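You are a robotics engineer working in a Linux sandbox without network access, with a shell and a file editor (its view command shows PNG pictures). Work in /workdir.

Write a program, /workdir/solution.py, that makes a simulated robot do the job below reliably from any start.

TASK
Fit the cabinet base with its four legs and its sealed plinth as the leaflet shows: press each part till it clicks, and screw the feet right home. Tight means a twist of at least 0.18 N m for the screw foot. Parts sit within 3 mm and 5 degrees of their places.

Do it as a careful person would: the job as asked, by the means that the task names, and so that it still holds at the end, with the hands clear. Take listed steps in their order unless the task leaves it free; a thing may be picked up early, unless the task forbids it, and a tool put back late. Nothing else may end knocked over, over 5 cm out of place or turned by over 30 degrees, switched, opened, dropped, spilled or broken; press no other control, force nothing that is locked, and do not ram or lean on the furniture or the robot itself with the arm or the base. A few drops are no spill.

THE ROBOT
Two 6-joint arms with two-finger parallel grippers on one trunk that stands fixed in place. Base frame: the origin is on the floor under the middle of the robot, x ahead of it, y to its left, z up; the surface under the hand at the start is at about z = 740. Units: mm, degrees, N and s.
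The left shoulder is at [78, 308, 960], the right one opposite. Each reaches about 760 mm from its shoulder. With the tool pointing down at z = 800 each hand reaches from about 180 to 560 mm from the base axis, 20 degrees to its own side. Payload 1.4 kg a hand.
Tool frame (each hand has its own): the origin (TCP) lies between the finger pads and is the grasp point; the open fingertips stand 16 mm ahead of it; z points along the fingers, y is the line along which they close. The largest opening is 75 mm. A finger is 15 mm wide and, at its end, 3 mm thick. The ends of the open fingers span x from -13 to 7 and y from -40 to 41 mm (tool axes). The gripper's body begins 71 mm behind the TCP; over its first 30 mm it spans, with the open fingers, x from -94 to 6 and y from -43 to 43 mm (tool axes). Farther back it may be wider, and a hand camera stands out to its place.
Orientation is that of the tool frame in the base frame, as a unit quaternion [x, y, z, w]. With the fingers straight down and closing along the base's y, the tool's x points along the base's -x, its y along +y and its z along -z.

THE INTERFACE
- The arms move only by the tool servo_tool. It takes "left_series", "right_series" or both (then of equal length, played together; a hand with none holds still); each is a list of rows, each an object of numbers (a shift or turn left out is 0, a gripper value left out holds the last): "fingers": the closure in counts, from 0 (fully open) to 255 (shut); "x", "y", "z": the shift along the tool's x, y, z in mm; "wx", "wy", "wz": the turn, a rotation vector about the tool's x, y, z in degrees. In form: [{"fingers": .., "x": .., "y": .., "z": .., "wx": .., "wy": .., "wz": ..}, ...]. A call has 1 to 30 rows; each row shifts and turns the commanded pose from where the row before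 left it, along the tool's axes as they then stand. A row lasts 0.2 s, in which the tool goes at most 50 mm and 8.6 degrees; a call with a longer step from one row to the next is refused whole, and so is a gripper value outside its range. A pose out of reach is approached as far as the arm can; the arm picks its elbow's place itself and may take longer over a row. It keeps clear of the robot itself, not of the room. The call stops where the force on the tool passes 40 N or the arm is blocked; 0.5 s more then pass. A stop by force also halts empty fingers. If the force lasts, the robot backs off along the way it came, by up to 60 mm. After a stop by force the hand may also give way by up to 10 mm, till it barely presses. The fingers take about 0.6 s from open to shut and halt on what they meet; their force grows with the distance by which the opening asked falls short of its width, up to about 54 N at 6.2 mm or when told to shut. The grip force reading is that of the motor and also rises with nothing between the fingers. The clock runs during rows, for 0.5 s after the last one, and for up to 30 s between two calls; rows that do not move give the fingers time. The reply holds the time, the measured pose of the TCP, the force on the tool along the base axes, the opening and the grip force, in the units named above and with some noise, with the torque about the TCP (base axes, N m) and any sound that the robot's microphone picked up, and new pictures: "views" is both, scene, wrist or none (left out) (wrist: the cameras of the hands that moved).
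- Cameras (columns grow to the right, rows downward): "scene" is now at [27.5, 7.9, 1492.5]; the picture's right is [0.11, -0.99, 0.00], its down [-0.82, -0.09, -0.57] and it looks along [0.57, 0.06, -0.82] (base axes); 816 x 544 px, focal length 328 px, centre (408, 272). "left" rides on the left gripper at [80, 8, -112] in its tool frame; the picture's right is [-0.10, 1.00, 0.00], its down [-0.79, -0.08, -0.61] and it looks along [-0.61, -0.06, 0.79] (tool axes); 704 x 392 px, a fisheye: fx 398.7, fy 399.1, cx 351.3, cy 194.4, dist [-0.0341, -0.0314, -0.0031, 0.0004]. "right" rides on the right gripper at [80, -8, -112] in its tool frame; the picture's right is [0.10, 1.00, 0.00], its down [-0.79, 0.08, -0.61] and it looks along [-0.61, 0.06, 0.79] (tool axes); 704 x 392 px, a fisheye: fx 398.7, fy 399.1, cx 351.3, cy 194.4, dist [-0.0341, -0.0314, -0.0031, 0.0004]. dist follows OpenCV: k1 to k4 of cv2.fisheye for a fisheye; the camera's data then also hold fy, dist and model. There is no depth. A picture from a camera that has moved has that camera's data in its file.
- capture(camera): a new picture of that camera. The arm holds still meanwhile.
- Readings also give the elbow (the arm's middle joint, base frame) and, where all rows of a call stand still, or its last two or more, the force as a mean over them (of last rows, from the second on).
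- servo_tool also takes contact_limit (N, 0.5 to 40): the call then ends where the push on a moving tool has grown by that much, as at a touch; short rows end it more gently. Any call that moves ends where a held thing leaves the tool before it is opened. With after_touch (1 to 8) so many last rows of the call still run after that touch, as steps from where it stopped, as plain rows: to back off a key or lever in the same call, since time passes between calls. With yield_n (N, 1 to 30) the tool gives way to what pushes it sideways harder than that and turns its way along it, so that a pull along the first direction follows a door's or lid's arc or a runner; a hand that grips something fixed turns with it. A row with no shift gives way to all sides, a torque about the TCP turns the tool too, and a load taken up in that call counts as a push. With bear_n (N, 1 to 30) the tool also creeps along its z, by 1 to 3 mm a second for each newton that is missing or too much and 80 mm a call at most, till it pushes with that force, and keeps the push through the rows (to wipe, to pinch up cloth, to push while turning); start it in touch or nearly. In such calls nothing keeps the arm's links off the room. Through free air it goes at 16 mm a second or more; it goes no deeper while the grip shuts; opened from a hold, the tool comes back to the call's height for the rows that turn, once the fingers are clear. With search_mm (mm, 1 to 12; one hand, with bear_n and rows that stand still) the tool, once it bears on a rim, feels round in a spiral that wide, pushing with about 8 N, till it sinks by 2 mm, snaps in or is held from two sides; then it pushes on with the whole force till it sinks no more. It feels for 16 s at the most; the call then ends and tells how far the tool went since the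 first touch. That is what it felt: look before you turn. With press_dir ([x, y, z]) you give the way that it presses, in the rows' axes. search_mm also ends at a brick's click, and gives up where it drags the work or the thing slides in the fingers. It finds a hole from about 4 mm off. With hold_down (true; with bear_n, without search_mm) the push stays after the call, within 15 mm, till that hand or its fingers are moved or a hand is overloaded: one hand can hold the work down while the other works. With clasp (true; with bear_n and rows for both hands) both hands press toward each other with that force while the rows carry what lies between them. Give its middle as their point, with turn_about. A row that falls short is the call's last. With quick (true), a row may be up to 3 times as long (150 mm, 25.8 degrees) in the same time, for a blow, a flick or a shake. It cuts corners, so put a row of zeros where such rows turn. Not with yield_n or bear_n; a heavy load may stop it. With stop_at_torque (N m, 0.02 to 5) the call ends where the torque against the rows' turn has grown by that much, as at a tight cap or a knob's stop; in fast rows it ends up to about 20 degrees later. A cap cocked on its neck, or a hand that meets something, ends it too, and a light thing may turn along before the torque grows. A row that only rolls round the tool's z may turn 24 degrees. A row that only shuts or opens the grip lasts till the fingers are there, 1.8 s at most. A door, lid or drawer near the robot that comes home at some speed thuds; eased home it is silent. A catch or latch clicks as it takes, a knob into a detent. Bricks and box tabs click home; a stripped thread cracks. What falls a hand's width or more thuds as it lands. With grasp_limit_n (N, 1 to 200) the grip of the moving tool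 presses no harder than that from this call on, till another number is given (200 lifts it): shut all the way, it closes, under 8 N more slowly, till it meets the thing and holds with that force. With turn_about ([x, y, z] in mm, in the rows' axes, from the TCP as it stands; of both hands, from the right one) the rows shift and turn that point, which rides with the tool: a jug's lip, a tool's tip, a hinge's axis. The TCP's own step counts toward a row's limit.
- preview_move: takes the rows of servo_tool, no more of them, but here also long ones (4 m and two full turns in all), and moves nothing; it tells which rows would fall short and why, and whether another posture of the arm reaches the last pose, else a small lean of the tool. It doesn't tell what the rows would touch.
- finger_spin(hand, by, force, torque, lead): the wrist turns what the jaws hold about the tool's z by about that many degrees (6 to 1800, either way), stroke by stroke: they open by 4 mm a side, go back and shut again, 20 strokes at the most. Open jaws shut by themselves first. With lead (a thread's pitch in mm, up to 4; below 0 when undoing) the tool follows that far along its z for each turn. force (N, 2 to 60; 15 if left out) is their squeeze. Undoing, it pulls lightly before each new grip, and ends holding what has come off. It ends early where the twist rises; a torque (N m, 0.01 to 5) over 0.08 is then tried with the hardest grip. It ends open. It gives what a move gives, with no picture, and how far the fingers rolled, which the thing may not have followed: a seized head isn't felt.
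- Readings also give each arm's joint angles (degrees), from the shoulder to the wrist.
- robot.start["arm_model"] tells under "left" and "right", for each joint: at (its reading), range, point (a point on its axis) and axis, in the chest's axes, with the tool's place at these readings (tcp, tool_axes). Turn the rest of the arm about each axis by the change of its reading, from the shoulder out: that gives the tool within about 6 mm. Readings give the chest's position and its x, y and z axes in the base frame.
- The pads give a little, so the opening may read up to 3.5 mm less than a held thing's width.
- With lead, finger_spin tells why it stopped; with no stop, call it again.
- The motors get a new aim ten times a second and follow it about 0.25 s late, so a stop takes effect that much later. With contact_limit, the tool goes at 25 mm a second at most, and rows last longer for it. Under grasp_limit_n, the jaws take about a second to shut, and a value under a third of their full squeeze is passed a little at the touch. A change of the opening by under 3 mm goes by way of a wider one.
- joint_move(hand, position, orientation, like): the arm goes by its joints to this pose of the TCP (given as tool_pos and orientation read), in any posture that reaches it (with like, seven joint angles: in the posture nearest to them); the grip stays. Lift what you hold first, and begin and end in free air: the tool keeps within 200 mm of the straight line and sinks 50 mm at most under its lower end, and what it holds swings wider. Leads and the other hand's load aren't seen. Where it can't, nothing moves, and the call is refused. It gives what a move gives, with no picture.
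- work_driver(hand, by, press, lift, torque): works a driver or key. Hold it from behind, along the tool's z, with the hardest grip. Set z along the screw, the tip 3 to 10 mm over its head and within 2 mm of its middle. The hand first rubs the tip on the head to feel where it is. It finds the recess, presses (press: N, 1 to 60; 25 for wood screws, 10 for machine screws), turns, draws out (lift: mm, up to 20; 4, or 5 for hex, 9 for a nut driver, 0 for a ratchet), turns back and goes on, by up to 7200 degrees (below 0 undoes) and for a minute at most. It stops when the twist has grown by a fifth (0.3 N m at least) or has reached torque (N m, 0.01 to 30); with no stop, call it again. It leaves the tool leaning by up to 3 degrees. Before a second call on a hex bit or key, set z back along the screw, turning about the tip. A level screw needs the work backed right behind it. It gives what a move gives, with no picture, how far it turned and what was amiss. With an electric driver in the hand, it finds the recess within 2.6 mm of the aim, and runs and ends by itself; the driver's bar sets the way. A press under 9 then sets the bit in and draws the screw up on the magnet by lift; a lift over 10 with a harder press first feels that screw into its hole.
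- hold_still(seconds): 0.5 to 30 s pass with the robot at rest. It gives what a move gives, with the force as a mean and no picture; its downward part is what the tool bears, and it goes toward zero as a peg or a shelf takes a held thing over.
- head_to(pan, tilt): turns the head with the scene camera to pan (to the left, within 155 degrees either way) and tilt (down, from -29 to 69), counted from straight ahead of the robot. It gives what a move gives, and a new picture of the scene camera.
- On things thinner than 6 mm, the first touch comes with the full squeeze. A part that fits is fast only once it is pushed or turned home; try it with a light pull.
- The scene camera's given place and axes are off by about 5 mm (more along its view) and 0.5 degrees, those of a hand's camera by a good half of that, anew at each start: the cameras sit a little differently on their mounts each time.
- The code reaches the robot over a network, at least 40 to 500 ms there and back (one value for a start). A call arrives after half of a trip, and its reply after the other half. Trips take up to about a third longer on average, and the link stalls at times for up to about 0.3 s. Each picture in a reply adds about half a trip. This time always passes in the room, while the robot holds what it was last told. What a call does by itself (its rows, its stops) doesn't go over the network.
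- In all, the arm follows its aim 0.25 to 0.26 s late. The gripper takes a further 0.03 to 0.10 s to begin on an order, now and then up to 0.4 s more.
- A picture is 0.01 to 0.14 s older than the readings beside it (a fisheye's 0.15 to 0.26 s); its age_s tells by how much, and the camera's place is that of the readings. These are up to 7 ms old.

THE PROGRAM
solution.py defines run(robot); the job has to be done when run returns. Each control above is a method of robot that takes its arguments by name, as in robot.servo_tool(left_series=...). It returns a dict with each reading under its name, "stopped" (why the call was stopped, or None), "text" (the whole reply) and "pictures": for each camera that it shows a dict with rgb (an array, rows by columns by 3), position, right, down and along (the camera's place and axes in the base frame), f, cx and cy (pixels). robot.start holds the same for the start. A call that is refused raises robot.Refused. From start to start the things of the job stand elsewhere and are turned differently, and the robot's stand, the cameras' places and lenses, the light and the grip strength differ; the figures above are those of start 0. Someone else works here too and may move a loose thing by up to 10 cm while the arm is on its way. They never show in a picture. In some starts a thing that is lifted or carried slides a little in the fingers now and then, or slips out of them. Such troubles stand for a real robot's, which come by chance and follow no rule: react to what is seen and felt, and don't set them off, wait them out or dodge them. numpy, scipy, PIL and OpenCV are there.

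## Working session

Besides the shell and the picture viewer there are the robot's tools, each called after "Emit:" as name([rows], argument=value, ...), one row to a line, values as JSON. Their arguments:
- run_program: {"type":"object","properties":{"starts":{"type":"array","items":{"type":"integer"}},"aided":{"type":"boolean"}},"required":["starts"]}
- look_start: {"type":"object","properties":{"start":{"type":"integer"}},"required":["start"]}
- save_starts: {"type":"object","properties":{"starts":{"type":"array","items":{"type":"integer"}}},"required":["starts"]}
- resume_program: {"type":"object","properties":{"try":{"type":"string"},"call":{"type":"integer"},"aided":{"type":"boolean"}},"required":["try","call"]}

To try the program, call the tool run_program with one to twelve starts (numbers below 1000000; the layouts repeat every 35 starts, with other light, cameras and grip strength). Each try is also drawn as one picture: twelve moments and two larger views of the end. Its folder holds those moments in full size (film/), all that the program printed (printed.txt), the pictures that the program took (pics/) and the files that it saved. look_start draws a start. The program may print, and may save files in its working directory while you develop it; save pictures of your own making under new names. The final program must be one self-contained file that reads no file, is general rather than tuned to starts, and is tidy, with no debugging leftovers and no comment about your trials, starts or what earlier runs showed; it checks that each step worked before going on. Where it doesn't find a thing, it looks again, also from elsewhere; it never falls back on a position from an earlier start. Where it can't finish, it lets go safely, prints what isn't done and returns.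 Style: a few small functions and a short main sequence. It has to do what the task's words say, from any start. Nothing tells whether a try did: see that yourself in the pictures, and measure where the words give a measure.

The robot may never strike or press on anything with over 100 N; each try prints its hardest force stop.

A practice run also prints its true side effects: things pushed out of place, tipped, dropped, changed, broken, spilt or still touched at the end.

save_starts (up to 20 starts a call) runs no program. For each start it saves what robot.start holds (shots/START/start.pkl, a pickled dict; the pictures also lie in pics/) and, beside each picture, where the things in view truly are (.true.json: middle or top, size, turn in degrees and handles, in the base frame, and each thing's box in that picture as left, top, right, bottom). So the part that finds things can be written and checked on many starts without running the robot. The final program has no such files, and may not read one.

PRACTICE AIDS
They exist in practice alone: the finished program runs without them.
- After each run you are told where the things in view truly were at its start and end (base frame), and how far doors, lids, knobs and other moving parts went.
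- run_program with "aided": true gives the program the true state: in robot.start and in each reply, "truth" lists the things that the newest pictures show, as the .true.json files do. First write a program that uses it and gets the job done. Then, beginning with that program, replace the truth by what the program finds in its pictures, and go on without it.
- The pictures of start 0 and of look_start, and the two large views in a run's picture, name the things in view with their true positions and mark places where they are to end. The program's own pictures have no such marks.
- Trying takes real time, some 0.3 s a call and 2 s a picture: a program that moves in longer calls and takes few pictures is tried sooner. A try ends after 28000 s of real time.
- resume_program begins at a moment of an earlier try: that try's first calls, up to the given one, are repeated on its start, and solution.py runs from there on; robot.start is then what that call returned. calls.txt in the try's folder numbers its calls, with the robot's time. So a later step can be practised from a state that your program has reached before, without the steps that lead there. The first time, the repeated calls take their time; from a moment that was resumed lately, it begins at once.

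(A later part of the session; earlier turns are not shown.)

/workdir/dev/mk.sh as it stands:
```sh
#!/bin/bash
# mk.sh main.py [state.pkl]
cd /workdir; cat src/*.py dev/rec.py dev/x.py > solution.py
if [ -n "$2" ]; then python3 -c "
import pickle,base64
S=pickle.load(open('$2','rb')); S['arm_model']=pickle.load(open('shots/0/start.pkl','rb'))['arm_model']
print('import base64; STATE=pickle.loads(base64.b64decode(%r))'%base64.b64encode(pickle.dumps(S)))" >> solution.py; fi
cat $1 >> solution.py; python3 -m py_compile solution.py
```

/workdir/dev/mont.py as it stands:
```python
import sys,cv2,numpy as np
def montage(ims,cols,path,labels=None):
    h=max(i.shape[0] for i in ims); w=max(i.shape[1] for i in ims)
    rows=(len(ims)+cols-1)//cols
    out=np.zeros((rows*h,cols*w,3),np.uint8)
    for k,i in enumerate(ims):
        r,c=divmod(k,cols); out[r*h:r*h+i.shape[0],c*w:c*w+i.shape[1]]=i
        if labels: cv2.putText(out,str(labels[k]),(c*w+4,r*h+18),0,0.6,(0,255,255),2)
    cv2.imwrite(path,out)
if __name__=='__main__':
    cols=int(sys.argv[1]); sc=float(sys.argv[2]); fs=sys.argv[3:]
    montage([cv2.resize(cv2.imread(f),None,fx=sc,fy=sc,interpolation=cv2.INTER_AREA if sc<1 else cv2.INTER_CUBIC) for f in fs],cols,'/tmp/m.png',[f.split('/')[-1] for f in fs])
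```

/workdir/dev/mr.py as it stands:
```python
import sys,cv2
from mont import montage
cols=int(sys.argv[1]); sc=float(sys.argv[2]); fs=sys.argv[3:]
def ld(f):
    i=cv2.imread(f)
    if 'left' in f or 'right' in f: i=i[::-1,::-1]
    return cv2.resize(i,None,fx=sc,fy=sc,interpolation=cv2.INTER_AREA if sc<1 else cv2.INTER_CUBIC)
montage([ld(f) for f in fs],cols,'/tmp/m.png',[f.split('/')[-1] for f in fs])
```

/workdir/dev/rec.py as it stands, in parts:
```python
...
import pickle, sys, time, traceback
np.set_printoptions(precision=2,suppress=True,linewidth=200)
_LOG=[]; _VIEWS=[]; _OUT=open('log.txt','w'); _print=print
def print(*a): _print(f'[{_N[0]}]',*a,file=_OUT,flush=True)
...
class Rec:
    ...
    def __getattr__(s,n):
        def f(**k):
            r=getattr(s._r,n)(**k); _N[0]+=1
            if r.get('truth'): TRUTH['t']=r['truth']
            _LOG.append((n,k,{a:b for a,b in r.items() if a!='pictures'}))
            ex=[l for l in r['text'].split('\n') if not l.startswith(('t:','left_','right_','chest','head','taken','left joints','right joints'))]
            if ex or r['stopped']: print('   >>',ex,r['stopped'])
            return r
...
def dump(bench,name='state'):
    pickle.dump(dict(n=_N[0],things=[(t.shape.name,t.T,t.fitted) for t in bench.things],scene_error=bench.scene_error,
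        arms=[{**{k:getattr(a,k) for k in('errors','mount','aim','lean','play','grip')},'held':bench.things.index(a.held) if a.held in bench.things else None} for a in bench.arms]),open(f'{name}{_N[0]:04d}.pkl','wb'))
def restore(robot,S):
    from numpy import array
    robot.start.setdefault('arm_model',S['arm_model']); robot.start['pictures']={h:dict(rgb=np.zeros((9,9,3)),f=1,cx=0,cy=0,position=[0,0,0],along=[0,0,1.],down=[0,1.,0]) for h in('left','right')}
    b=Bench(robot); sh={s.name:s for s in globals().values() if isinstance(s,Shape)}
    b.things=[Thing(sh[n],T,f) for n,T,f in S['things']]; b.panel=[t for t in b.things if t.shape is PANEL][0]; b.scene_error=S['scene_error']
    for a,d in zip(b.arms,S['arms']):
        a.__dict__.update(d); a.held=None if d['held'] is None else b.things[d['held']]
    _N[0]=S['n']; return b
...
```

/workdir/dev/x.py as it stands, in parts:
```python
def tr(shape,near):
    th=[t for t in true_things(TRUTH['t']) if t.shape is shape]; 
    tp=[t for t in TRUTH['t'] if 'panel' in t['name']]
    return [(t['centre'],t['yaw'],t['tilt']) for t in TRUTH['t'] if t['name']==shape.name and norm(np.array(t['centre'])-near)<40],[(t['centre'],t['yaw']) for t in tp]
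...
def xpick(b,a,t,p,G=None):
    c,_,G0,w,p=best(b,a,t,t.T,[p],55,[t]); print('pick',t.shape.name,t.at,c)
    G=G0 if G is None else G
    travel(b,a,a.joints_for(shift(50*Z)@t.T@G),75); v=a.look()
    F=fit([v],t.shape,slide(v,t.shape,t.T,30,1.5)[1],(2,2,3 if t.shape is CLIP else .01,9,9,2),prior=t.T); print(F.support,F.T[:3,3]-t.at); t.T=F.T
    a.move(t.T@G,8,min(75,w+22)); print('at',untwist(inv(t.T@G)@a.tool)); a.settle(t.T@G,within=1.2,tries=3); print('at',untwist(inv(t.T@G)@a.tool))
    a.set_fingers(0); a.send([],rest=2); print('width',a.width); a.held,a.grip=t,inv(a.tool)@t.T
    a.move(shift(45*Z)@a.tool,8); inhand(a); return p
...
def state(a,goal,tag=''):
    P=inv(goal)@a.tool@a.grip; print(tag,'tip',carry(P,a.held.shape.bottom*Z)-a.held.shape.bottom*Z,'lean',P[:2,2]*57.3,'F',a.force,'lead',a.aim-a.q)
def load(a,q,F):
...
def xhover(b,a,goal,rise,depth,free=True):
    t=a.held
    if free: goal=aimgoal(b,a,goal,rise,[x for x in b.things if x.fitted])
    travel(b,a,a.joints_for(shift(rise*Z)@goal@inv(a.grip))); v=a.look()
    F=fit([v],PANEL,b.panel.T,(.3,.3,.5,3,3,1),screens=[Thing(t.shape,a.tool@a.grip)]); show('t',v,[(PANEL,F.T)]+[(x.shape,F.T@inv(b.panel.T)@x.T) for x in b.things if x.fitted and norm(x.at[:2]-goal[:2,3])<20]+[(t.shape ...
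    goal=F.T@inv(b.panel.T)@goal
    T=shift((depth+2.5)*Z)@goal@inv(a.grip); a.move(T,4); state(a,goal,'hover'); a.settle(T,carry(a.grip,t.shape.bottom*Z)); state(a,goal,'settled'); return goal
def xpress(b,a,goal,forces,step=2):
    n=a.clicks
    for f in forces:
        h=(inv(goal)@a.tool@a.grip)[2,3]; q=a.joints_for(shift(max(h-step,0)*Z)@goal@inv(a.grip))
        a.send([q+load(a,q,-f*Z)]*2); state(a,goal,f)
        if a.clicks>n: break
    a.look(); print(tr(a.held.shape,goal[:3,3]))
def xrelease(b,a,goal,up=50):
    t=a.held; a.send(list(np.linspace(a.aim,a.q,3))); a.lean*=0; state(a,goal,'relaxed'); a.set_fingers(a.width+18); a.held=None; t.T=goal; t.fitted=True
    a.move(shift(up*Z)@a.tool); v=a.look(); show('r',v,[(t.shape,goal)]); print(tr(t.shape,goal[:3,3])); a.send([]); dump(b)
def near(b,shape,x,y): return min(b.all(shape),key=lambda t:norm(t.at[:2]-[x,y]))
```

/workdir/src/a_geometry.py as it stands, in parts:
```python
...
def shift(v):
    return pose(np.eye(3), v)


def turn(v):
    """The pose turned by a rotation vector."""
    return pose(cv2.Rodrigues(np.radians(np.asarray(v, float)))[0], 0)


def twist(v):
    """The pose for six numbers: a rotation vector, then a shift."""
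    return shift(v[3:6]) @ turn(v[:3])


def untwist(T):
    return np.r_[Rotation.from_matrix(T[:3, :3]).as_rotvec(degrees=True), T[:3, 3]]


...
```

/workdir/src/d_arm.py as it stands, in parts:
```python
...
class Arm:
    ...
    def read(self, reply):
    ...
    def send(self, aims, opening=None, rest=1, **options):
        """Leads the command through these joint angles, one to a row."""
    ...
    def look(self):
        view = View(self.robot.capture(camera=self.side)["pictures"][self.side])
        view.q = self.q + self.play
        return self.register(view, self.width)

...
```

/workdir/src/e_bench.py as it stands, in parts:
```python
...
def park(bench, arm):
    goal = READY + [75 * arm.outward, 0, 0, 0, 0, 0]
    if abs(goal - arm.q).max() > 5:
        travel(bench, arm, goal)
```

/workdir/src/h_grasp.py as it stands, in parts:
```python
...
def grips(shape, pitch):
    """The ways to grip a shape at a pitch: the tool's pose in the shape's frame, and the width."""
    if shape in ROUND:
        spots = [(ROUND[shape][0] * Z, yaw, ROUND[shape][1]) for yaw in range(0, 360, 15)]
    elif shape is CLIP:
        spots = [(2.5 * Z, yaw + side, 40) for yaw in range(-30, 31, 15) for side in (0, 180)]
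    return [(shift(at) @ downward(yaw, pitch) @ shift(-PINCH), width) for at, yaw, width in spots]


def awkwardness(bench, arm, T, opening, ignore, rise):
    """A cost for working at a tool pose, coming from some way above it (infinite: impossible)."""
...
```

```bash
cd /workdir; R=$(ls -d runs/* | tail -1); echo $R; cat $R/log.txt | sed 's/lead .*//'; python3 dev/mr.py 6 .7 $R/d*.jpg
```

```text
runs/011_start15
[49] pick leg socket [ 243.38 -343.96  771.  ] 10.227318856630289
[51] 0.5853039214293034 [-2.87  1.27  1.03]
[52] at [-0.07  0.05 -0.23  0.56 -1.46 -1.03]
[53] at [-0.14 -0.12  0.45  0.25 -0.77 -0.57]
[55] width 37.0
[57] inhand 0.5310102505979813 [-0.89 -0.34 -0.    0.54  1.04 -1.05] [-0.99 -0.24 18.95] [-0.02  0.01 -1.  ]
[57] place (np.float64(10.749488203489857), 20)
[59] 0.8845713711375175 [-0.06  0.09  0.02  0.11  0.28  0.67]
[60] hover tip [ 1.26 -0.99 13.41] lean [-0.36  0.09] F [ 0.  -0.3  0.6] 
[61] settled tip [ 0.33 -0.45 12.36] lean [ 0.06 -0.14] F [-0.4 -0.3  0.2] 
[62] 2 tip [ 0.17 -1.07 10.43] lean [-0.17  0.06] F [-1.6  -0.61  0.64] 
[63] 4 tip [ 0.54 -0.14  5.68] lean [-0.15 -0.06] F [-0.63 -0.18  0.93] 
[64]    >> ['heard: snap'] None
[64] 6 tip [-0.25 -0.12 -1.34] lean [-0.13 -0.01] F [0.5  1.06 2.09] 
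[65] ([([417.0, -152.0, 765.0], -71.0, 0)], [([373.0, -37.0, 749.0], -91.0)])
[66] relaxed tip [-1.29  0.5  -0.72] lean [-0.15 -0.12] F [ 0.4 -0.3  1.3] 
[69] ([([417.0, -152.0, 765.0], -71.0, 0)], [([373.0, -37.0, 749.0], -91.0)])
[70] pick leg tube [ 256.46 -259.97  786.  ] 9.824738339363007
[72] 0.608615873634952 [-1.59  1.12 -1.56]
[73] at [-0.32  0.5   0.67  0.51  0.52  1.05]
[73] at [-0.32  0.5   0.67  0.51  0.52  1.05]
[75] width 30.0
[77] inhand 0.5889754243900994 [ 0.14 -0.08  0.   -1.17  0.46 -0.41] [-1.44 -0.31 31.92] [ 0.01  0.01 -1.  ]
[77] place (np.float64(10.480113696367846), 10)
[79] 0.8228188279110615 [-0.11  0.08 -0.06  0.09  0.36  0.63]
[80] hover tip [-0.21 -3.27 19.06] lean [-0.09  0.48] F [-0.9 -0.2  0.7] 
[85] settled tip [-0.59  0.05 20.62] lean [-0.24 -0.12] F [-1.9  0.3 -0.1] 
[86] 2 tip [ 0.79  1.36 18.09] lean [-0.17 -0.35] F [0.96 0.21 0.78] 
[87] 2 tip [ 0.91  1.22 17.76] lean [-0.14 -0.32] F [-0.45  0.51  0.59] 
[88] 4 tip [ 1.52  1.06 12.99] lean [-0.19 -0.26] F [1.09 0.74 1.54] 
[89] 6 tip [0.75 0.51 4.58] lean [-0.35  0.03] F [-0.25  0.29  1.07] 
[90]    >> ['heard: snap'] None
[90] 8 tip [ 0.7   1.3  -2.77] lean [-0.25 -0.1 ] F [0.85 0.78 6.64] 
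[91] ([([417.0, -152.0, 803.0], -81.0, 0)], [([373.0, -37.0, 749.0], -91.0)])
[92] relaxed tip [ 0.73  1.41 -1.89] lean [-0.21 -0.15] F [ 0.9 -0.1 -0.2] 
[95] ([([417.0, -152.0, 803.0], -81.0, 0)], [([373.0, -37.0, 749.0], -91.0)])
[96] (np.float64(24.677227236975266), 1, 0)
[96] pick plinth clip [ 448.44 -291.25  773.  ] 12.068022181648109
[98] 0.7228450767732493 [-0.55 -0.22 -1.26]
[99] at [ -0.3   -0.13  -0.08   0.54   0.7  -13.91]
[102] at [  0.7    0.49   0.3    0.79  -1.   -10.3 ]
[103]    >> ['stops so far: 1, the hardest at 40 N', 'stopped in row 1 (right hand): the force on the tool passed its limit at 40 N (the readings are from after the stop); the commanded pose is now the measured one'] stopped in row 1 (right hand): the force on the tool passed its limit at 40 N (the readings are from after the stop); the commanded pose is now the measured one
[104]    >> ['stops so far: 1, the hardest at 40 N'] None
[104] width 6.6
[105]    >> ['stops so far: 1, the hardest at 40 N'] None
[106] inhand 0.063937765077132 [ 0.53  1.02 -0.63 -0.14 -0.48  0.03] [-1.42  7.42 13.36] [ 0.04 -0.04 -1.  ]
[107]    >> ['stops so far: 1, the hardest at 40 N'] None
[108] 0.786052494892282 [ 0.    0.05  0.01 -0.04  0.72  0.39]
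[109]    >> ['stops so far: 1, the hardest at 40 N'] None
[109] hover tip [ 0.69 -1.09 54.44] lean [-0.24  0.46] F [-0.6 -1.3  0.7] 
[110]    >> ['stops so far: 1, the hardest at 40 N'] None
[111]    >> ['stops so far: 1, the hardest at 40 N'] None
[112]    >> ['stops so far: 1, the hardest at 40 N'] None
[112] settled tip [-0.32 -0.09 57.4 ] lean [0.01 0.17] F [ 0.7  0.  -1.8] 
[113]    >> ['stops so far: 1, the hardest at 40 N'] None
[113] 2 tip [-1.43 -0.41 53.13] lean [ 0.25 -0.12] F [2.78 1.57 3.89] 
[114]    >> ['stops so far: 1, the hardest at 40 N'] None
[114] 2 tip [-1.98 -0.51 52.54] lean [ 0.28 -0.12] F [2.89 1.33 5.24] 
[115]    >> ['stops so far: 1, the hardest at 40 N'] None
[115] 2 tip [-2.02 -0.44 52.52] lean [ 0.31 -0.17] F [3.28 1.47 4.92] 
[116]    >> ['stops so far: 1, the hardest at 40 N'] None
[116] 2 tip [-1.98 -0.52 52.49] lean [ 0.31 -0.18] F [3.15 1.61 4.38] 
[117]    >> ['stops so far: 1, the hardest at 40 N'] None
[117] 2 tip [-1.98 -0.52 52.49] lean [ 0.31 -0.18] F [3.   1.53 4.21] 
[118]    >> ['stops so far: 1, the hardest at 40 N'] None
[118] 2 tip [-1.98 -0.52 52.49] lean [ 0.31 -0.18] F [3.   1.14 4.15] 
[119]    >> ['stops so far: 1, the hardest at 40 N'] None
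[119] 2 tip [-1.98 -0.52 52.49] lean [ 0.31 -0.18] F [3.1  1.45 4.27] 
[120]    >> ['stops so far: 1, the hardest at 40 N'] None
[120] 2 tip [-1.97 -0.6  52.48] lean [ 0.31 -0.17] F [2.85 1.33 4.31] 
[121]    >> ['stops so far: 1, the hardest at 40 N'] None
[121] 2 tip [-1.98 -0.57 52.39] lean [ 0.33 -0.22] F [2.87 1.33 3.76] 
[122]    >> ['stops so far: 1, the hardest at 40 N'] None
[122] 4 tip [-1.56 -0.34 52.01] lean [ 0.32 -0.24] F [2.51 1.41 6.86] 
[123]    >> ['stops so far: 1, the hardest at 40 N'] None
[123] 6 tip [-2.19 -0.07 52.35] lean [ 0.38 -0.39] F [1.95 1.04 8.11] 
[124]    >> ['stops so far: 1, the hardest at 40 N'] None
[124] 8 tip [-2.26 -0.22 51.88] lean [ 0.44 -0.5 ] F [ 0.41 -0.01  7.79] 
[125]    >> ['stops so far: 1, the hardest at 40 N'] None
[125] 10 tip [-2.16 -0.51 51.44] lean [ 0.53 -0.38] F [-0.71 -0.39  8.8 ] 
[126]    >> ['stops so far: 1, the hardest at 40 N'] None
[126] 13 tip [-1.81 -0.02 50.95] lean [ 0.53 -0.45] F [ 0.4   0.96 14.03] 
[127]    >> ['stops so far: 1, the hardest at 40 N'] None
[127] 16 tip [-1.53  0.07 50.21] lean [ 0.54 -0.42] F [ 0.   -0.03 15.7 ] 
[128]    >> ['stops so far: 1, the hardest at 40 N'] None
[128] 20 tip [-2.36 -0.47 49.4 ] lean [ 0.49 -0.35] F [-0.08  0.05 18.93] 
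[129] ([], [([373.0, -37.0, 749.0], -91.0)])
[130]    >> ['stops so far: 1, the hardest at 40 N'] None
[130] relaxed tip [-2.55 -0.19 52.6 ] lean [ 0.6  -0.56] F [1.2 1.2 1.7] 
[131]    >> ['stops so far: 1, the hardest at 40 N'] None
[132]    >> ['stops so far: 1, the hardest at 40 N'] None
[133] ([], [([373.0, -37.0, 749.0], -91.0)])
[134]    >> ['stops so far: 1, the hardest at 40 N'] None
[135]    >> ['stops so far: 1, the hardest at 40 N'] None
[135] pick leg socket [435.05 341.86 757.  ] 9.916330967324688
[136]    >> ['stops so far: 1, the hardest at 40 N'] None
[137] 0.5578216733887308 [ 3.13 -0.58  1.4 ]
[138]    >> ['stops so far: 1, the hardest at 40 N'] None
[138] at [-0.22  0.26 -0.38  2.15  2.21  0.75]
[139]    >> ['stops so far: 1, the hardest at 40 N'] None
[140]    >> ['stops so far: 1, the hardest at 40 N'] None
[141]    >> ['stops so far: 1, the hardest at 40 N'] None
[141] at [ 0.42 -0.06 -0.55 -0.95  1.27  0.28]
[142]    >> ['stops so far: 1, the hardest at 40 N'] None
[143]    >> ['stops so far: 1, the hardest at 40 N'] None
[143] width 35.6
[144]    >> ['stops so far: 1, the hardest at 40 N'] None
[145] inhand 0.5630897601916897 [ 0.62 -1.39 -0.    1.99 -0.51  0.14] [ 1.94 -0.03 17.46] [-0.02 -0.   -1.  ]
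[145] place (np.float64(11.952998153915457), 220)
[146]    >> ['stops so far: 1, the hardest at 40 N'] None
[147] 0.7810935299169421 [-0.08 -0.04 -0.04 -0.03  1.84 -0.38]
[148]    >> ['stops so far: 1, the hardest at 40 N'] None
[148] hover tip [ 1.53 -1.61 12.29] lean [-0.35  0.15] F [-3.2  0.4 -0.5] 
[149]    >> ['stops so far: 1, the hardest at 40 N'] None
[150]    >> ['stops so far: 1, the hardest at 40 N'] None
[151]    >> ['stops so far: 1, the hardest at 40 N'] None
[152]    >> ['stops so far: 1, the hardest at 40 N'] None
[153]    >> ['stops so far: 1, the hardest at 40 N'] None
[153] settled tip [-0.13 -0.23 14.49] lean [-0.04 -0.57] F [-1.8  0.9 -1. ] 
[154]    >> ['stops so far: 1, the hardest at 40 N'] None
[154] 2 tip [ 0.81 -0.12 11.26] lean [-0.   -0.26] F [ 2.54 -1.08  2.7 ] 
[155]    >> ['stops so far: 1, the hardest at 40 N'] None
[155] 4 tip [ 0.73 -0.05 10.45] lean [-0.06 -0.08] F [ 3.14 -1.49  6.96] 
[156]    >> ['stops so far: 1, the hardest at 40 N'] None
[156] 6 tip [0.92 0.   9.97] lean [-0.07 -0.05] F [ 1.6  -0.39  8.62] 
[157]    >> ['heard: snap', 'stops so far: 1, the hardest at 40 N'] None
[157] 8 tip [ 1.65  1.57 -0.32] lean [ 0.1  -0.23] F [ 0.97 -1.02  3.25] 
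[158] ([([419.0, 78.0, 765.0], 129.0, 1)], [([373.0, -37.0, 749.0], -91.0)])
[159]    >> ['stops so far: 1, the hardest at 40 N'] None
[159] relaxed tip [ 1.68  2.18 -0.28] lean [-0.07  0.15] F [ 1.9 -0.3  1.7] 
[160]    >> ['stops so far: 1, the hardest at 40 N'] None
[161]    >> ['stops so far: 1, the hardest at 40 N'] None
[162] ([([419.0, 78.0, 765.0], 129.0, 0)], [([373.0, -37.0, 749.0], -91.0)])
[163]    >> ['stops so far: 1, the hardest at 40 N'] None
[163] pick leg tube [267.89 176.02 786.  ] 9.362029842019638
[164]    >> ['stops so far: 1, the hardest at 40 N'] None
[165] 0.5830870720767115 [ 2.08  0.38 -1.52]
[166]    >> ['stops so far: 1, the hardest at 40 N'] None
[166] at [-0.24  0.64 -0.47  1.19 -0.8   3.12]
[167]    >> ['stops so far: 1, the hardest at 40 N'] None
[168]    >> ['stops so far: 1, the hardest at 40 N'] None
[169]    >> ['stops so far: 1, the hardest at 40 N'] None
[169] at [ 0.19 -0.78  0.13 -1.29 -0.25 -1.21]
[170]    >> ['stops so far: 1, the hardest at 40 N'] None
[171]    >> ['stops so far: 1, the hardest at 40 N'] None
[171] width 30.7
[172]    >> ['stops so far: 1, the hardest at 40 N'] None
[173] inhand 0.5119180509888764 [-0.46 -0.26  0.    0.45 -0.32 -1.03] [ 1.69 -0.11 35.26] [-0.02  0.   -1.  ]
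[173] place (np.float64(11.474552625988169), 0)
[174]    >> ['stops so far: 1, the hardest at 40 N'] None
[175] 0.6758082024893587 [-0.11 -0.01  0.03 -0.31  0.9  -0.25]
[176]    >> ['stops so far: 1, the hardest at 40 N'] None
[176] hover tip [-1.39 -3.34 19.15] lean [0.42 0.63] F [-1.9 -0.2  0.4] 
[177]    >> ['stops so far: 1, the hardest at 40 N'] None
[178]    >> ['stops so far: 1, the hardest at 40 N'] None
[179]    >> ['stops so far: 1, the hardest at 40 N'] None
[180]    >> ['stops so far: 1, the hardest at 40 N'] None
[180] settled tip [-0.06  0.65 19.44] lean [ 0.01 -0.04] F [-1.9  0.5 -0.8] 
[181]    >> ['stops so far: 1, the hardest at 40 N'] None
[181] 2 tip [ 0.97 -0.29 11.27] lean [-0.34 -0.08] F [ 3.04 -1.98  0.13] 
[182]    >> ['stops so far: 1, the hardest at 40 N'] None
[182] 2 tip [ 0.92 -0.43  4.66] lean [-0.45 -0.24] F [ 1.59 -1.04  0.23] 
[183]    >> ['stops so far: 1, the hardest at 40 N'] None
[183] 4 tip [ 1.27 -0.47 -1.02] lean [-0.42 -0.22] F [0.19 0.3  2.24] 
[184]    >> ['heard: snap', 'stops so far: 1, the hardest at 40 N'] None
[184] 6 tip [ 1.25 -0.05 -2.53] lean [-0.16 -0.35] F [0.08 0.23 3.85] 
[185] ([([419.0, 78.0, 803.0], -91.0, 0)], [([373.0, -37.0, 749.0], -91.0)])
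[186]    >> ['stops so far: 1, the hardest at 40 N'] None
[186] relaxed tip [ 1.51 -0.27 -2.35] lean [-0.05 -0.36] F [3.  0.1 1.2] 
[187]    >> ['stops so far: 1, the hardest at 40 N'] None
[188]    >> ['stops so far: 1, the hardest at 40 N'] None
[189] ([([419.0, 78.0, 803.0], -91.0, 0)], [([373.0, -37.0, 749.0], -91.0)])
[190]    >> ['stops so far: 1, the hardest at 40 N'] None
[190] (np.float64(30.259429811850985), 0, 0)
[190] pick plinth clip [463.26 178.35 773.  ] 14.040363679690326
[191]    >> ['stops so far: 1, the hardest at 40 N'] None
[192] 0.6905211043063494 [ 2.32  0.54 -1.59]
[193]    >> ['stops so far: 1, the hardest at 40 N'] None
[193] at [ -0.06   0.46   0.06   0.16   1.94 -14.88]
[194]    >> ['stops so far: 1, the hardest at 40 N'] None
[195]    >> ['stops so far: 1, the hardest at 40 N'] None
[196]    >> ['stops so far: 1, the hardest at 40 N'] None
[196] at [  0.33   1.06   0.01   1.68   1.01 -12.1 ]
[197]    >> ['stops so far: 1, the hardest at 40 N'] None
[198]    >> ['stops so far: 1, the hardest at 40 N'] None
[198] width 0.0
[199]    >> ['stops so far: 1, the hardest at 40 N'] None
[200] inhand 0.4322387276967285 [-6.38 -7.03  3.58 -0.47 -2.1   0.89] [-2.95 -0.01 11.38] [ 0.19  0.01 -0.98]
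[201]    >> ['stops so far: 1, the hardest at 40 N'] None
[202]    >> ['stops so far: 1, the hardest at 40 N'] None
[203] 0.8005853605886689 [ 0.01 -0.06  0.08  0.03  0.1  -0.19]
[204]    >> ['stops so far: 1, the hardest at 40 N'] None
[204] hover tip [-0.06 -0.47 58.79] lean [ 0.08 -0.09] F [-0.1  0.   0.9] 
[204] settled tip [-0.06 -0.47 58.79] lean [ 0.08 -0.09] F [-0.1  0.   0.9] 
[205]    >> ['stops so far: 1, the hardest at 40 N'] None
[205] 2 tip [-1.47 -4.61 52.53] lean [-0.03  0.67] F [ 1.19 -1.53  0.73] 
[206]    >> ['stops so far: 1, the hardest at 40 N'] None
[206] 2 tip [ 0.13 -3.43 50.08] lean [-0.41  0.22] F [ 0.37 -0.23  1.21] 
[207]    >> ['stops so far: 1, the hardest at 40 N'] None
[207] 2 tip [ 0.11 -3.29 48.23] lean [-0.43  0.19] F [0.   0.23 3.17] 
[208]    >> ['stops so far: 1, the hardest at 40 N'] None
[208] 2 tip [ 0.08 -3.19 47.97] lean [-0.41  0.2 ] F [ 0.52 -0.73  4.39] 
[209]    >> ['stops so far: 1, the hardest at 40 N'] None
[209] 2 tip [ 0.02 -3.15 47.99] lean [-0.34  0.15] F [ 0.5  -0.29  4.15] 
[210]    >> ['stops so far: 1, the hardest at 40 N'] None
[210] 2 tip [ 0.02 -3.15 47.99] lean [-0.34  0.15] F [ 0.39 -0.18  4.28] 
[211]    >> ['stops so far: 1, the hardest at 40 N'] None
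[211] 2 tip [-0.07 -3.15 47.98] lean [-0.33  0.16] F [ 0.41 -0.25  4.25] 
[212]    >> ['stops so far: 1, the hardest at 40 N'] None
[212] 2 tip [-0.07 -3.16 47.91] lean [-0.33  0.16] F [ 0.1  -0.5   4.38] 
[213]    >> ['stops so far: 1, the hardest at 40 N'] None
[213] 2 tip [-0.08 -3.16 47.91] lean [-0.33  0.16] F [0.63 0.12 4.45] 
[214]    >> ['stops so far: 1, the hardest at 40 N'] None
[214] 4 tip [ 0.49 -3.58 47.43] lean [-0.33  0.16] F [ 0.77 -0.41  6.01] 
[215]    >> ['stops so far: 1, the hardest at 40 N'] None
[215] 6 tip [ 0.77 -4.04 46.91] lean [-0.41  0.23] F [ 0.64 -0.98  8.87] 
[216]    >> ['stops so far: 1, the hardest at 40 N'] None
[216] 8 tip [ 0.49 -4.31 46.56] lean [-0.36  0.3 ] F [ 0.23 -0.25  9.6 ] 
[217]    >> ['stops so far: 1, the hardest at 40 N'] None
[217] 10 tip [ 0.61 -4.44 46.1 ] lean [-0.38  0.41] F [ 0.68 -0.67 12.29] 
[218]    >> ['stops so far: 1, the hardest at 40 N'] None
[218] 13 tip [ 0.69 -4.55 45.38] lean [-0.46  0.47] F [-0.09 -0.43 15.9 ] 
[219]    >> ['stops so far: 1, the hardest at 40 N'] None
[219] 16 tip [ 0.91 -4.72 44.72] lean [-0.45  0.48] F [ 0.91 -0.28 18.92] 
[220]    >> ['stops so far: 1, the hardest at 40 N'] None
[220] 20 tip [ 1.38 -5.29 43.9 ] lean [-0.41  0.66] F [-1.18  1.5  22.32] 
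[221] ([], [([373.0, -37.0, 749.0], -91.0)])
[222]    >> ['stops so far: 1, the hardest at 40 N'] None
[222] relaxed tip [-0.14 -3.44 47.76] lean [ 0.21 -0.11] F [ 3.2 -1.2  2.4] 
[223]    >> ['stops so far: 1, the hardest at 40 N'] None
[224]    >> ['stops so far: 1, the hardest at 40 N'] None
[225] ([], [([364.0, -30.0, 767.0], -88.0)])
[226]    >> ['stops so far: 1, the hardest at 40 N'] None
[227]    >> ['heard: pop', 'stops so far: 1, the hardest at 40 N'] None
[228]    >> ['stops so far: 1, the hardest at 40 N'] None
[228] pick screw foot [ 481.34 -379.19  762.  ] 11.689187050644442
[229]    >> ['stops so far: 1, the hardest at 40 N'] None
[230] 0.5348336539522254 [-2.24 -1.13  1.02]
[231]    >> ['stops so far: 1, the hardest at 40 N'] None
[231] at [-0.11  0.02 -0.24 -0.54  1.43  0.49]
[232]    >> ['stops so far: 1, the hardest at 40 N'] None
[233]    >> ['stops so far: 1, the hardest at 40 N'] None
[233] at [ 0.21  0.07  0.02 -0.29  0.26  0.58]
[234]    >> ['stops so far: 1, the hardest at 40 N'] None
[235]    >> ['stops so far: 1, the hardest at 40 N'] None
[235] width 50.2
[236]    >> ['stops so far: 1, the hardest at 40 N'] None
[237] inhand 0.5584977302329918 [-1.44 -2.46  0.   -0.65 -0.19 -0.19] [-0.12 -0.36 20.22] [-0.03  0.03 -1.  ]
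[237] place (np.float64(10.965855714990349), 10)
[238]    >> ['stops so far: 1, the hardest at 40 N'] None
[239] 0.04806773843784615 [ 0.   -0.03 -0.06  2.    1.44 -0.1 ]
[240]    >> ['stops so far: 1, the hardest at 40 N'] None
[240] hover tip [ 1.46 -0.84 21.92] lean [-0.29  0.45] F [-0.8  0.2 -0.7] 
[241]    >> ['stops so far: 1, the hardest at 40 N'] None
[242]    >> ['stops so far: 1, the hardest at 40 N'] None
[243]    >> ['stops so far: 1, the hardest at 40 N'] None
[244]    >> ['stops so far: 1, the hardest at 40 N'] None
[245]    >> ['stops so far: 1, the hardest at 40 N'] None
[245] settled tip [ 0.24  0.36 23.4 ] lean [0.13 0.2 ] F [ 0.3  0.  -0.5] 
[246]    >> ['stops so far: 1, the hardest at 40 N'] None
[246] 2 tip [-0.8  -0.72 18.49] lean [0.22 0.18] F [2.68 0.86 0.32] 
[247]    >> ['stops so far: 1, the hardest at 40 N'] None
[247] 2 tip [-0.94 -0.27 14.94] lean [ 0.27 -0.05] F [1.31 0.7  0.01] 
[248]    >> ['stops so far: 1, the hardest at 40 N'] None
[248] 4 tip [-0.95 -1.02  9.61] lean [ 0.19 -0.15] F [0.92 0.47 0.88] 
[249]    >> ['stops so far: 1, the hardest at 40 N'] None
[249] 6 tip [-0.28 -2.55  2.53] lean [ 0.18 -0.16] F [ 0.21 -0.17  0.63] 
[250] ([([416.0, -156.0, 841.0], -81.0, 3)], [([395.0, 9.0, 749.0], -82.0)])
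[251]    >> ['stops so far: 1, the hardest at 40 N'] None
[251] [[0.15446105760122525, 0.9879988758578482, -5.462910280786665e-05, 409.8309933179931], [-0.9879986914592284, 0.15446106222062522, 0.0006049219183823917, -158.90652721164355], [0.0006061002445926728, -3.946339718979283e-05, 0.9999998155415496, 837.9755021292557], [0.0, 0.0, 0.0, 1.0]]
[251] real 423.4085102081299 cpu 3.45475155 pics 34
```

```bash
cd /workdir; sed -i "s/'taken','left joints'/'taken','stops so far','left joints'/" dev/rec.py; sed -i 's/for side in (0, 180)\]/for side in (90, 270)]/' src/h_grasp.py
python3 - <<'E'
s=open('dev/x.py').read()
s=s.replace(",'lead',a.aim-a.q)",")").replace("print('width',a.width);","print('width',a.width); assert abs(a.width-w)<5;")
open('dev/x.py','w').write(s)
E
sed -i 's/precision=2/precision=1/' dev/rec.py
cat > dev/m2.py <<'E'
@harness
def run(robot):
    b=restore(robot,STATE)
    for a,hole,S,Tu,C in ((b.arms[1],1,None,None,(464,-290)),(b.arms[0],0,(442,346),(275,180),(462,184))):
        H=b.panel.T@shift(HOLES[hole])
        if S:
          xpick(b,a,near(b,SOCKET,*S),0); g=xhover(b,a,H@shift(6.3*Z),30,11); xpress(b,a,g,(4,6,8,10,13,16,20,25)); xrelease(b,a,g)
          xpick(b,a,near(b,TUBE,*Tu),0); g=xhover(b,a,H@shift(45*Z),35,18); xpress(b,a,g,(4,6,8,10,13,16,20,25)); xrelease(b,a,g)
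        t=near(b,CLIP,*C); g=H@shift(36*Z); ig=[x for x in b.things if x.fitted]
        c=[(awkwardness(b,a,t.T@G,62,[t],55)+awkwardness(b,a,g@G,55,ig,75)+p/2,i,p) for p in (0,15,30) for i,(G,w) in enumerate(grips(CLIP,p))]; _,i,p=min(c); print(min(c))
        xpick(b,a,t,p,grips(CLIP,p)[i][0]); g=xhover(b,a,g@turn(Z*3*hole),70,56,False); xpress(b,a,g,(2,2,2,2,2,2,2,4,6,8,10,13,16,20),5); xrelease(b,a,g,70)
        park(b,a)
    a=b.arms[1]; H=b.panel.T@shift(HOLES[1])
    xpick(b,a,near(b,FOOT,489,-375),0); g=xhover(b,a,H@shift(80*Z),40,22); xpress(b,a,g,(2,2,4,6,6)); a.send([]); dump(b); print(untwist(g).tolist())
E
dev/mk.sh dev/m2.py runs/011_start15/state0096.pkl; sed -n 95,97p runs/011_start15/calls.txt
```

```text
95 173.4 s capture
96 174.4 s servo_tool
97 177.3 s servo_tool
```

Emit:
resume_program(try="011_start15", call=96, aided=true)

```text
start 15: the program ran to its end; ended at 388 s after 148 calls; force stops 0; side effects: pl foot3 is still touched; picture: runs/012_start15/film.png
truly, at the start (base frame, mm): cabinet base panel middle [373.0, -37.0, 749.0], turned -91.0 degrees; plinth clip middle [462.0, 184.0, 773.0], turned 80.0 degrees; plinth clip middle [464.0, -290.0, 773.0], turned -110.0 degrees; plinth board middle [398.0, -465.0, 792.0], turned -179.0 degrees; leg socket middle [442.0, 346.0, 757.0], turned 179.0 degrees; leg tube middle [275.0, 180.0, 786.0], turned -90.0 degrees; screw foot middle [701.0, 257.0, 759.0], turned -157.0 degrees; leg socket middle [251.0, -340.0, 771.0], turned -98.0 degrees; leg tube middle [264.0, -256.0, 786.0], turned -98.0 degrees; screw foot middle [562.0, -286.0, 760.0], turned -161.0 degrees; leg socket middle [586.0, 29.0, 757.0], turned -18.0 degrees; leg tube middle [284.0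, 348.0, 779.0], turned -92.0 degrees; screw foot middle [515.0, 265.0, 762.0], turned -90.0 degrees; leg socket middle [375.0, -548.0, 757.0], turned -13.0 degrees; leg tube middle [704.0, -289.0, 779.0], turned 74.0 degrees; screw foot middle [489.0, -375.0, 762.0], turned -98.0 degrees
truly, at the end (base frame, mm): cabinet base panel middle [373.0, -37.0, 749.0], turned -91.0 degrees; plinth clip middle [427.0, 78.0, 794.0], turned -91.0 degrees; plinth clip middle [500.0, -133.0, 766.0], turned -55.0 degrees; plinth board middle [398.0, -465.0, 792.0], turned -179.0 degrees; leg socket middle [419.0, 78.0, 765.0], turned 128.0 degrees; leg tube middle [419.0, 78.0, 803.0], turned -91.0 degrees; screw foot middle [701.0, 257.0, 759.0], turned -157.0 degrees; leg socket middle [417.0, -152.0, 765.0], turned -71.0 degrees; leg tube middle [417.0, -152.0, 803.0], turned -81.0 degrees; screw foot middle [562.0, -286.0, 760.0], turned -161.0 degrees; leg socket middle [586.0, 29.0, 757.0], turned -18.0 degrees; leg tube middle [284.0, 348.0, 779.0], turned -92.0 degrees; screw foot middle [515.0, 265.0, 762.0], turned -90.0 degrees; leg socket middle [375.0, -548.0, 757.0], turned -13.0 degrees; leg tube middle [704.0, -289.0, 779.0], turned 74.0 degrees; screw foot middle [419.0, -148.0, 862.0], turned -78.0 degrees
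```

```bash
cd /workdir; R=$(ls -d runs/* | tail -1); echo $R; cat $R/log.txt | grep -v '] at\|place\|] pick'; python3 dev/mr.py 5 .8 $R/d*.jpg
```

```text
runs/012_start15
[96] (np.float64(21.313459839796522), 8, 0)
[98] 0.7647764916891436 [-0.1 -0.7 -1.6]
[101] width 37.6
[103] inhand 0.11094715063596361 [-0.8  1.8  0.1  0.2 -1.2  0.1] [ 2.   0.9 10.8] [ 0. -0. -1.]
[105] 0.7642930530179094 [-0.   0.1 -0.1  0.5  1.   0.6]
[106] hover tip [-0.3 -2.3 57.3] lean [-0.2  0.3] F [ 0.2 -0.1  1. ]
[112] settled tip [-0.3  0.3 57.2] lean [ 0.3 -0.2] F [ 0.5  1.4 -1.3]
[113] 2 tip [-1.5 -0.7 54.3] lean [ 0.4 -0.1] F [2.7 1.  5.2]
[114] 2 tip [-1.8 -0.8 54. ] lean [ 0.4 -0.1] F [2.1 1.1 5.9]
[115] 2 tip [-1.7 -0.8 54. ] lean [ 0.4 -0.1] F [2.2 0.7 5.2]
[116] 2 tip [-1.7 -0.9 54. ] lean [ 0.4 -0.1] F [2.4 0.9 4.9]
[117] 2 tip [-1.8 -0.9 54. ] lean [ 0.3 -0.1] F [2.5 0.9 4.9]
[118] 2 tip [-1.8 -0.9 54. ] lean [ 0.3 -0.1] F [2.5 0.8 5. ]
[119] 2 tip [-1.7 -1.  53.9] lean [ 0.3 -0.1] F [2.3 0.7 4.9]
[120] 4 tip [-1.7 -1.2 53.6] lean [ 0.3 -0.1] F [ 1.2 -0.1  6.9]
[121] 6 tip [-1.7 -1.2 53.1] lean [ 0.3 -0.1] F [-0.7 -0.4  7.6]
[122] 8 tip [-1.2 -1.  52.6] lean [ 0.3 -0.1] F [-0.5 -0.  10. ]
[123] 10 tip [-1.6 -1.  52.4] lean [ 0.2 -0.1] F [ 1.6  0.9 12.6]
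[124] 13 tip [-1.3 -1.2 51.8] lean [ 0.2 -0. ] F [-1.7 -0.4 12.8]
[125] 16 tip [-1.5 -1.4 51. ] lean [0.2 0.1] F [ 0.3  0.1 17.4]
[126] 20 tip [-0.5 -1.1 50.3] lean [0.2 0.1] F [ 0.8  0.6 21.4]
[127] ([], [([373.0, -37.0, 749.0], -91.0)])
[128] relaxed tip [-0.1 -0.9 53.7] lean [ 0.4 -0.1] F [1.9 1.  5.2]
[131] ([], [([373.0, -37.0, 749.0], -91.0)])
[135] 0.5659671947299286 [ 2.7 -0.7  1.3]
[140] width 36.0
[142] inhand 0.5602284324436037 [ 1.5 -1.2 -0.   0.3 -0.3  0.4] [ 0.1 -0.2 15.9] [-0.  0. -1.]
[144] 0.7776034111236114 [-0.1 -0.2 -0.1  0.1  1.5  0.1]
[145] hover tip [ 2.5  0.8 13.3] lean [-0.3 -0.2] F [-1.  -0.1  1.8]
[151] settled tip [ 0.  -0.8 13.9] lean [ 0.1 -0.4] F [ 3.3 -2.4  0.7]
[152] 4 tip [ 1.8  1.8 10.6] lean [-0.4 -0.5] F [-1.9  1.7  3.1]
[153] 6 tip [1.5 3.5 1.9] lean [-0.6 -0.7] F [-0.6  0.2  1.8]
[154]    >> ['heard: snap'] None
[154] 8 tip [ 1.4  1.9 -0.7] lean [-0.5  0. ] F [ 0.6 -1.7  7.2]
[155] ([([419.0, 78.0, 765.0], 128.0, 0)], [([373.0, -37.0, 749.0], -91.0)])
[156] relaxed tip [ 1.6  0.7 -0.3] lean [-0.6  0.2] F [ 1.8 -0.1  1.9]
[159] ([([419.0, 78.0, 765.0], 128.0, 0)], [([373.0, -37.0, 749.0], -91.0)])
[162] 0.6458315472383771 [ 2.1  0.4 -1.3]
[165] width 30.7
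[167] inhand 0.45326334974798327 [-0.2  0.1 -0.  -0.3  0.5 -1.1] [-0.7  0.1 33.8] [-0. -0. -1.]
[169] 0.6781997177659689 [-0.1 -0.   0.  -0.1  0.  -0.3]
[170] hover tip [ 0.2  0.4 20.4] lean [0. 0.] F [-0.7 -0.1  1.2]
[170] settled tip [ 0.2  0.4 20.4] lean [0. 0.] F [-0.7 -0.1  1.2]
[171] 4 tip [-1.5  1.2 14.1] lean [ 0.1 -0. ] F [ 0.8 -0.9  0.7]
[172] 6 tip [-1.5  1.5  3. ] lean [ 0.1 -0.1] F [ 0.5 -0.6  0.9]
[173]    >> ['heard: snap'] None
[173] 8 tip [-1.4  2.4 -2.2] lean [ 0.1 -0.1] F [ 0.5 -0.6  7.4]
[174] ([([419.0, 78.0, 803.0], -91.0, 0)], [([373.0, -37.0, 749.0], -91.0)])
[175] relaxed tip [-1.3  1.5 -1.9] lean [0. 0.] F [-0.9  0.2 -0.9]
[178] ([([419.0, 78.0, 803.0], -91.0, 0)], [([373.0, -37.0, 749.0], -91.0)])
[179] (np.float64(49.522138013067746), 9, 0)
[181] 0.7343512203558449 [ 1.9 -2.  -1.5]
[185] width 38.6
[187] inhand 0.616335023426743 [ 0.2  0.   0.4  1.3 -0.1  0.8] [-1.2 -0.1 10.7] [ 0. -0. -1.]
[190] 0.704337465904939 [ 0.1 -0.2  0.1  0.3  0.2  0.2]
[191] hover tip [-1.2 -0.1 55.2] lean [-0.1  0.3] F [ 0.5 -0.8  0.2]
[196] settled tip [-0.1 -0.1 59.4] lean [-0.4  0.3] F [ 1.7 -0.7 -0.5]
[197] 2 tip [ 0.1 -2.7 57. ] lean [-0.2  0.6] F [0.6 0.1 0.5]
[198] 2 tip [-0.5 -3.8 55.2] lean [-0.1  0.8] F [ 0.3 -0.2  1.8]
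[199] 2 tip [-0.4 -3.6 55.1] lean [-0.1  0.8] F [-0.1 -0.2  3.3]
[200] 2 tip [-0.7 -3.4 55. ] lean [-0.1  0.8] F [-0.9  0.7  3.4]
[201] 2 tip [-0.7 -3.4 55. ] lean [-0.1  0.8] F [-0.5  0.6  3.4]
[202] 2 tip [-0.5 -3.3 54.9] lean [-0.1  0.7] F [-0.7  0.3  3. ]
[203] 2 tip [ 0.5 -1.3 53. ] lean [-0.3  0.5] F [-0.  -0.   1.8]
[204] 4 tip [ 0.6 -2.9 47.9] lean [-0.7  0.6] F [ 0.6 -1.1  1.4]
[205] 6 tip [ 0.3 -3.8 34.8] lean [-0.5  1. ] F [ 1.5 -1.2  0.9]
[206] 8 tip [ 0.2 -4.5 17.2] lean [-0.3  1.4] F [ 1.1 -0.3  0.6]
[207] 10 tip [ 0.1 -4.6 -0.9] lean [-0.3  1.6] F [ 1.3 -1.3  4.9]
[208] 13 tip [ 0.2 -3.8 -2.3] lean [-0.2  1.2] F [ 0.1 -1.9 14. ]
[209] 16 tip [-0.1 -4.6 -3.1] lean [-0.3  1.2] F [-0.3 -1.2 16.6]
[210] 20 tip [ 0.1 -5.5 -3.9] lean [-0.2  1.4] F [-1.1 -0.1 18.9]
[211] ([([427.0, 78.0, 794.0], -91.0, 1)], [([373.0, -37.0, 749.0], -91.0)])
[212] relaxed tip [ 1.1 -3.9 -1.1] lean [-0.1  0.9] F [-2.3  2.3  0.6]
[215] ([([427.0, 78.0, 794.0], -91.0, 0)], [([373.0, -37.0, 749.0], -91.0)])
[220] 0.3806314656212348 [-5.8 -4.6 -1.3]
[226] width 49.8
[228] inhand 0.35398345691361355 [ 4.8 -1.   0.  -1.5 -0.3  0.7] [ 0.  -2.8 21.5] [ 0.1  0.  -1. ]
[230] 0.649820812193051 [-0.1  0.1 -0.1 -0.2 -0.   0.9]
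[231] hover tip [-0.   0.7 24.3] lean [-0.2  0.1] F [-0.2  0.3  0.7]
[237] settled tip [-0.5  1.1 24.6] lean [ 0.2 -0. ] F [2.7 1.3 0.3]
[238] 2 tip [-1.1  1.4 22.3] lean [ 0.2 -0.2] F [3.2 1.2 4.2]
[239] 2 tip [-1.1  1.5 22. ] lean [ 0.2 -0.3] F [3.6 1.1 4.8]
[240] 4 tip [-0.5  1.  21.3] lean [ 0.2 -0.4] F [0.8 0.7 5.7]
[241] 6 tip [-1.4  1.6 21.1] lean [ 0.3 -0.5] F [2.5 1.2 8.1]
[242] 6 tip [-1.3  1.6 21.1] lean [ 0.3 -0.5] F [2.7 1.2 7.5]
[243] ([([420.0, -148.0, 862.0], -78.0, 4)], [([373.0, -37.0, 749.0], -91.0)])
[244] [0.01817744788070749, 0.1859062917546917, -81.12840707488662, 408.5352757830227, -156.8779795372715, 838.5813231399785]
[244] real 310.58340072631836 cpu 2.6241649469999997 pics 24
```

View /tmp/m.png

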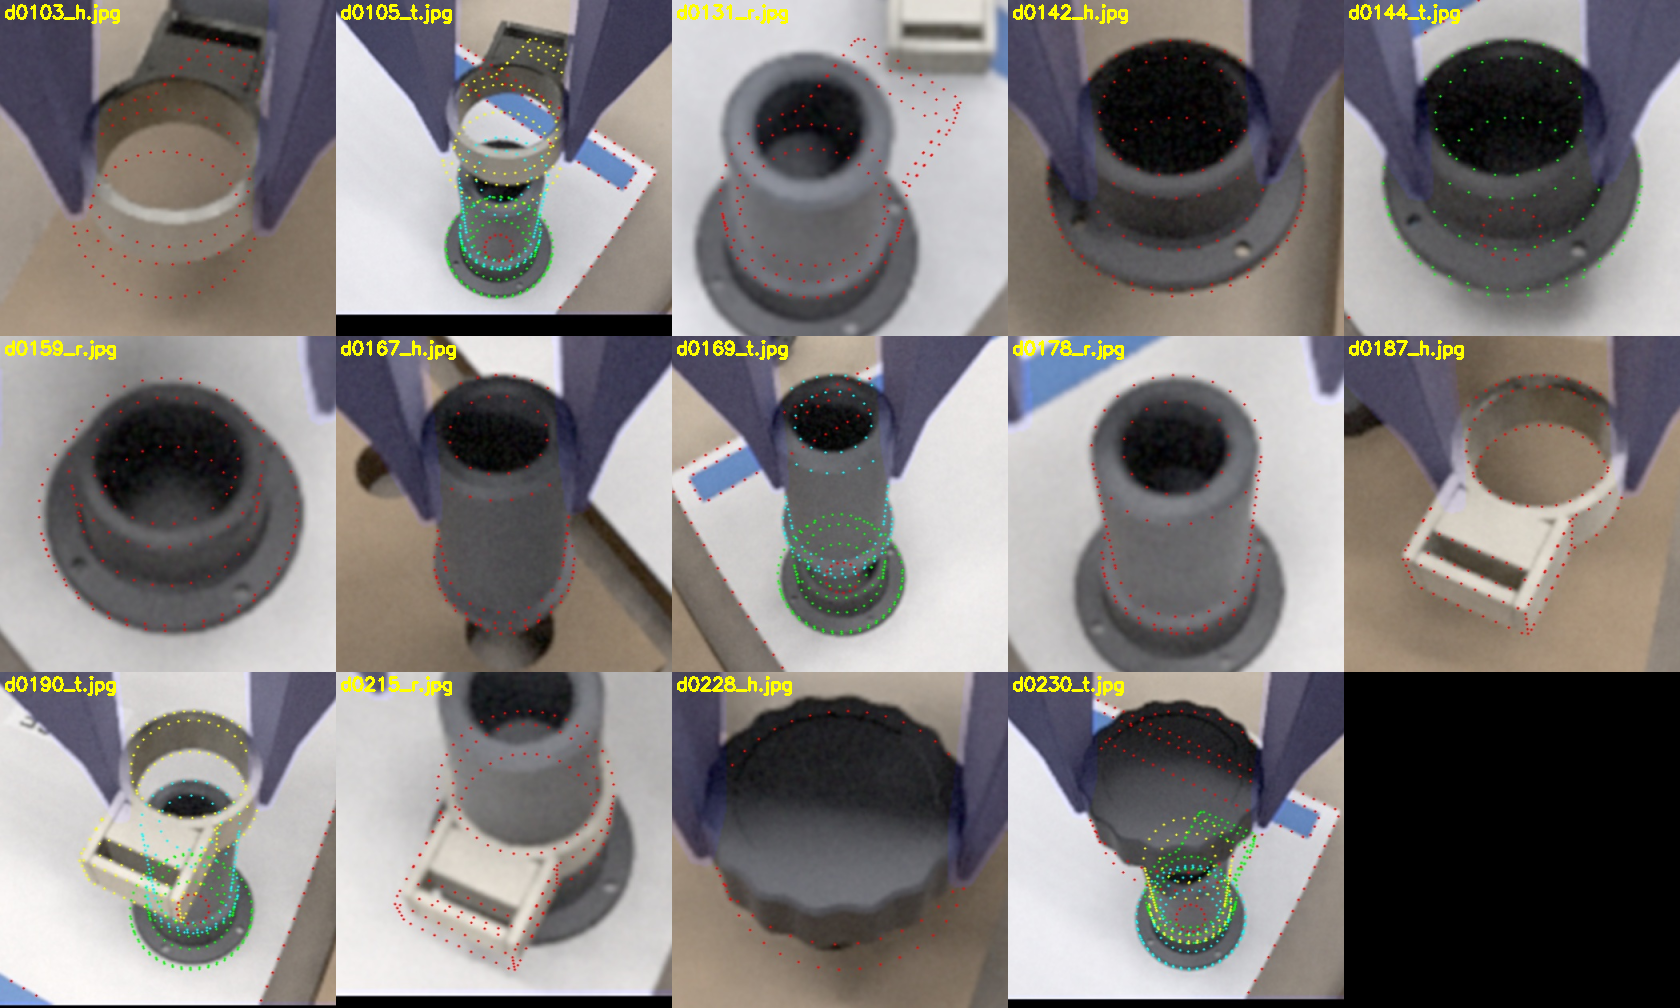

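```bash
cd /workdir; cat > dev/m2.py <<'E'
@harness
def run(robot):
    b=restore(robot,STATE); a=b.arms[1]
    g=twist([0.01817744788070749, 0.1859062917546917, -81.12840707488662, 408.5352757830227, -156.8779795372715, 838.5813231399785])
    def rep(r,tag):
        a.read(r); state(a,g,tag); a.look(); print(r['t'],a.width,a.q,r['right_torque'],tr(FOOT,g[:3,3]))
    rep(robot.servo_tool(right_series=[{'x':0}]*5,bear_n=8,search_mm=6),'search')
    for by in (60,120,360,720,720):
        r=robot.finger_spin(hand='right',by=by,lead=3,torque=0.3); rep(r,by)
    print(TRUTH['t'])
E
dev/mk.sh dev/m2.py runs/012_start15/state0244.pkl; ls runs/006_start29/pics | head -0; ls pics | head
```

```text
(no output)
```

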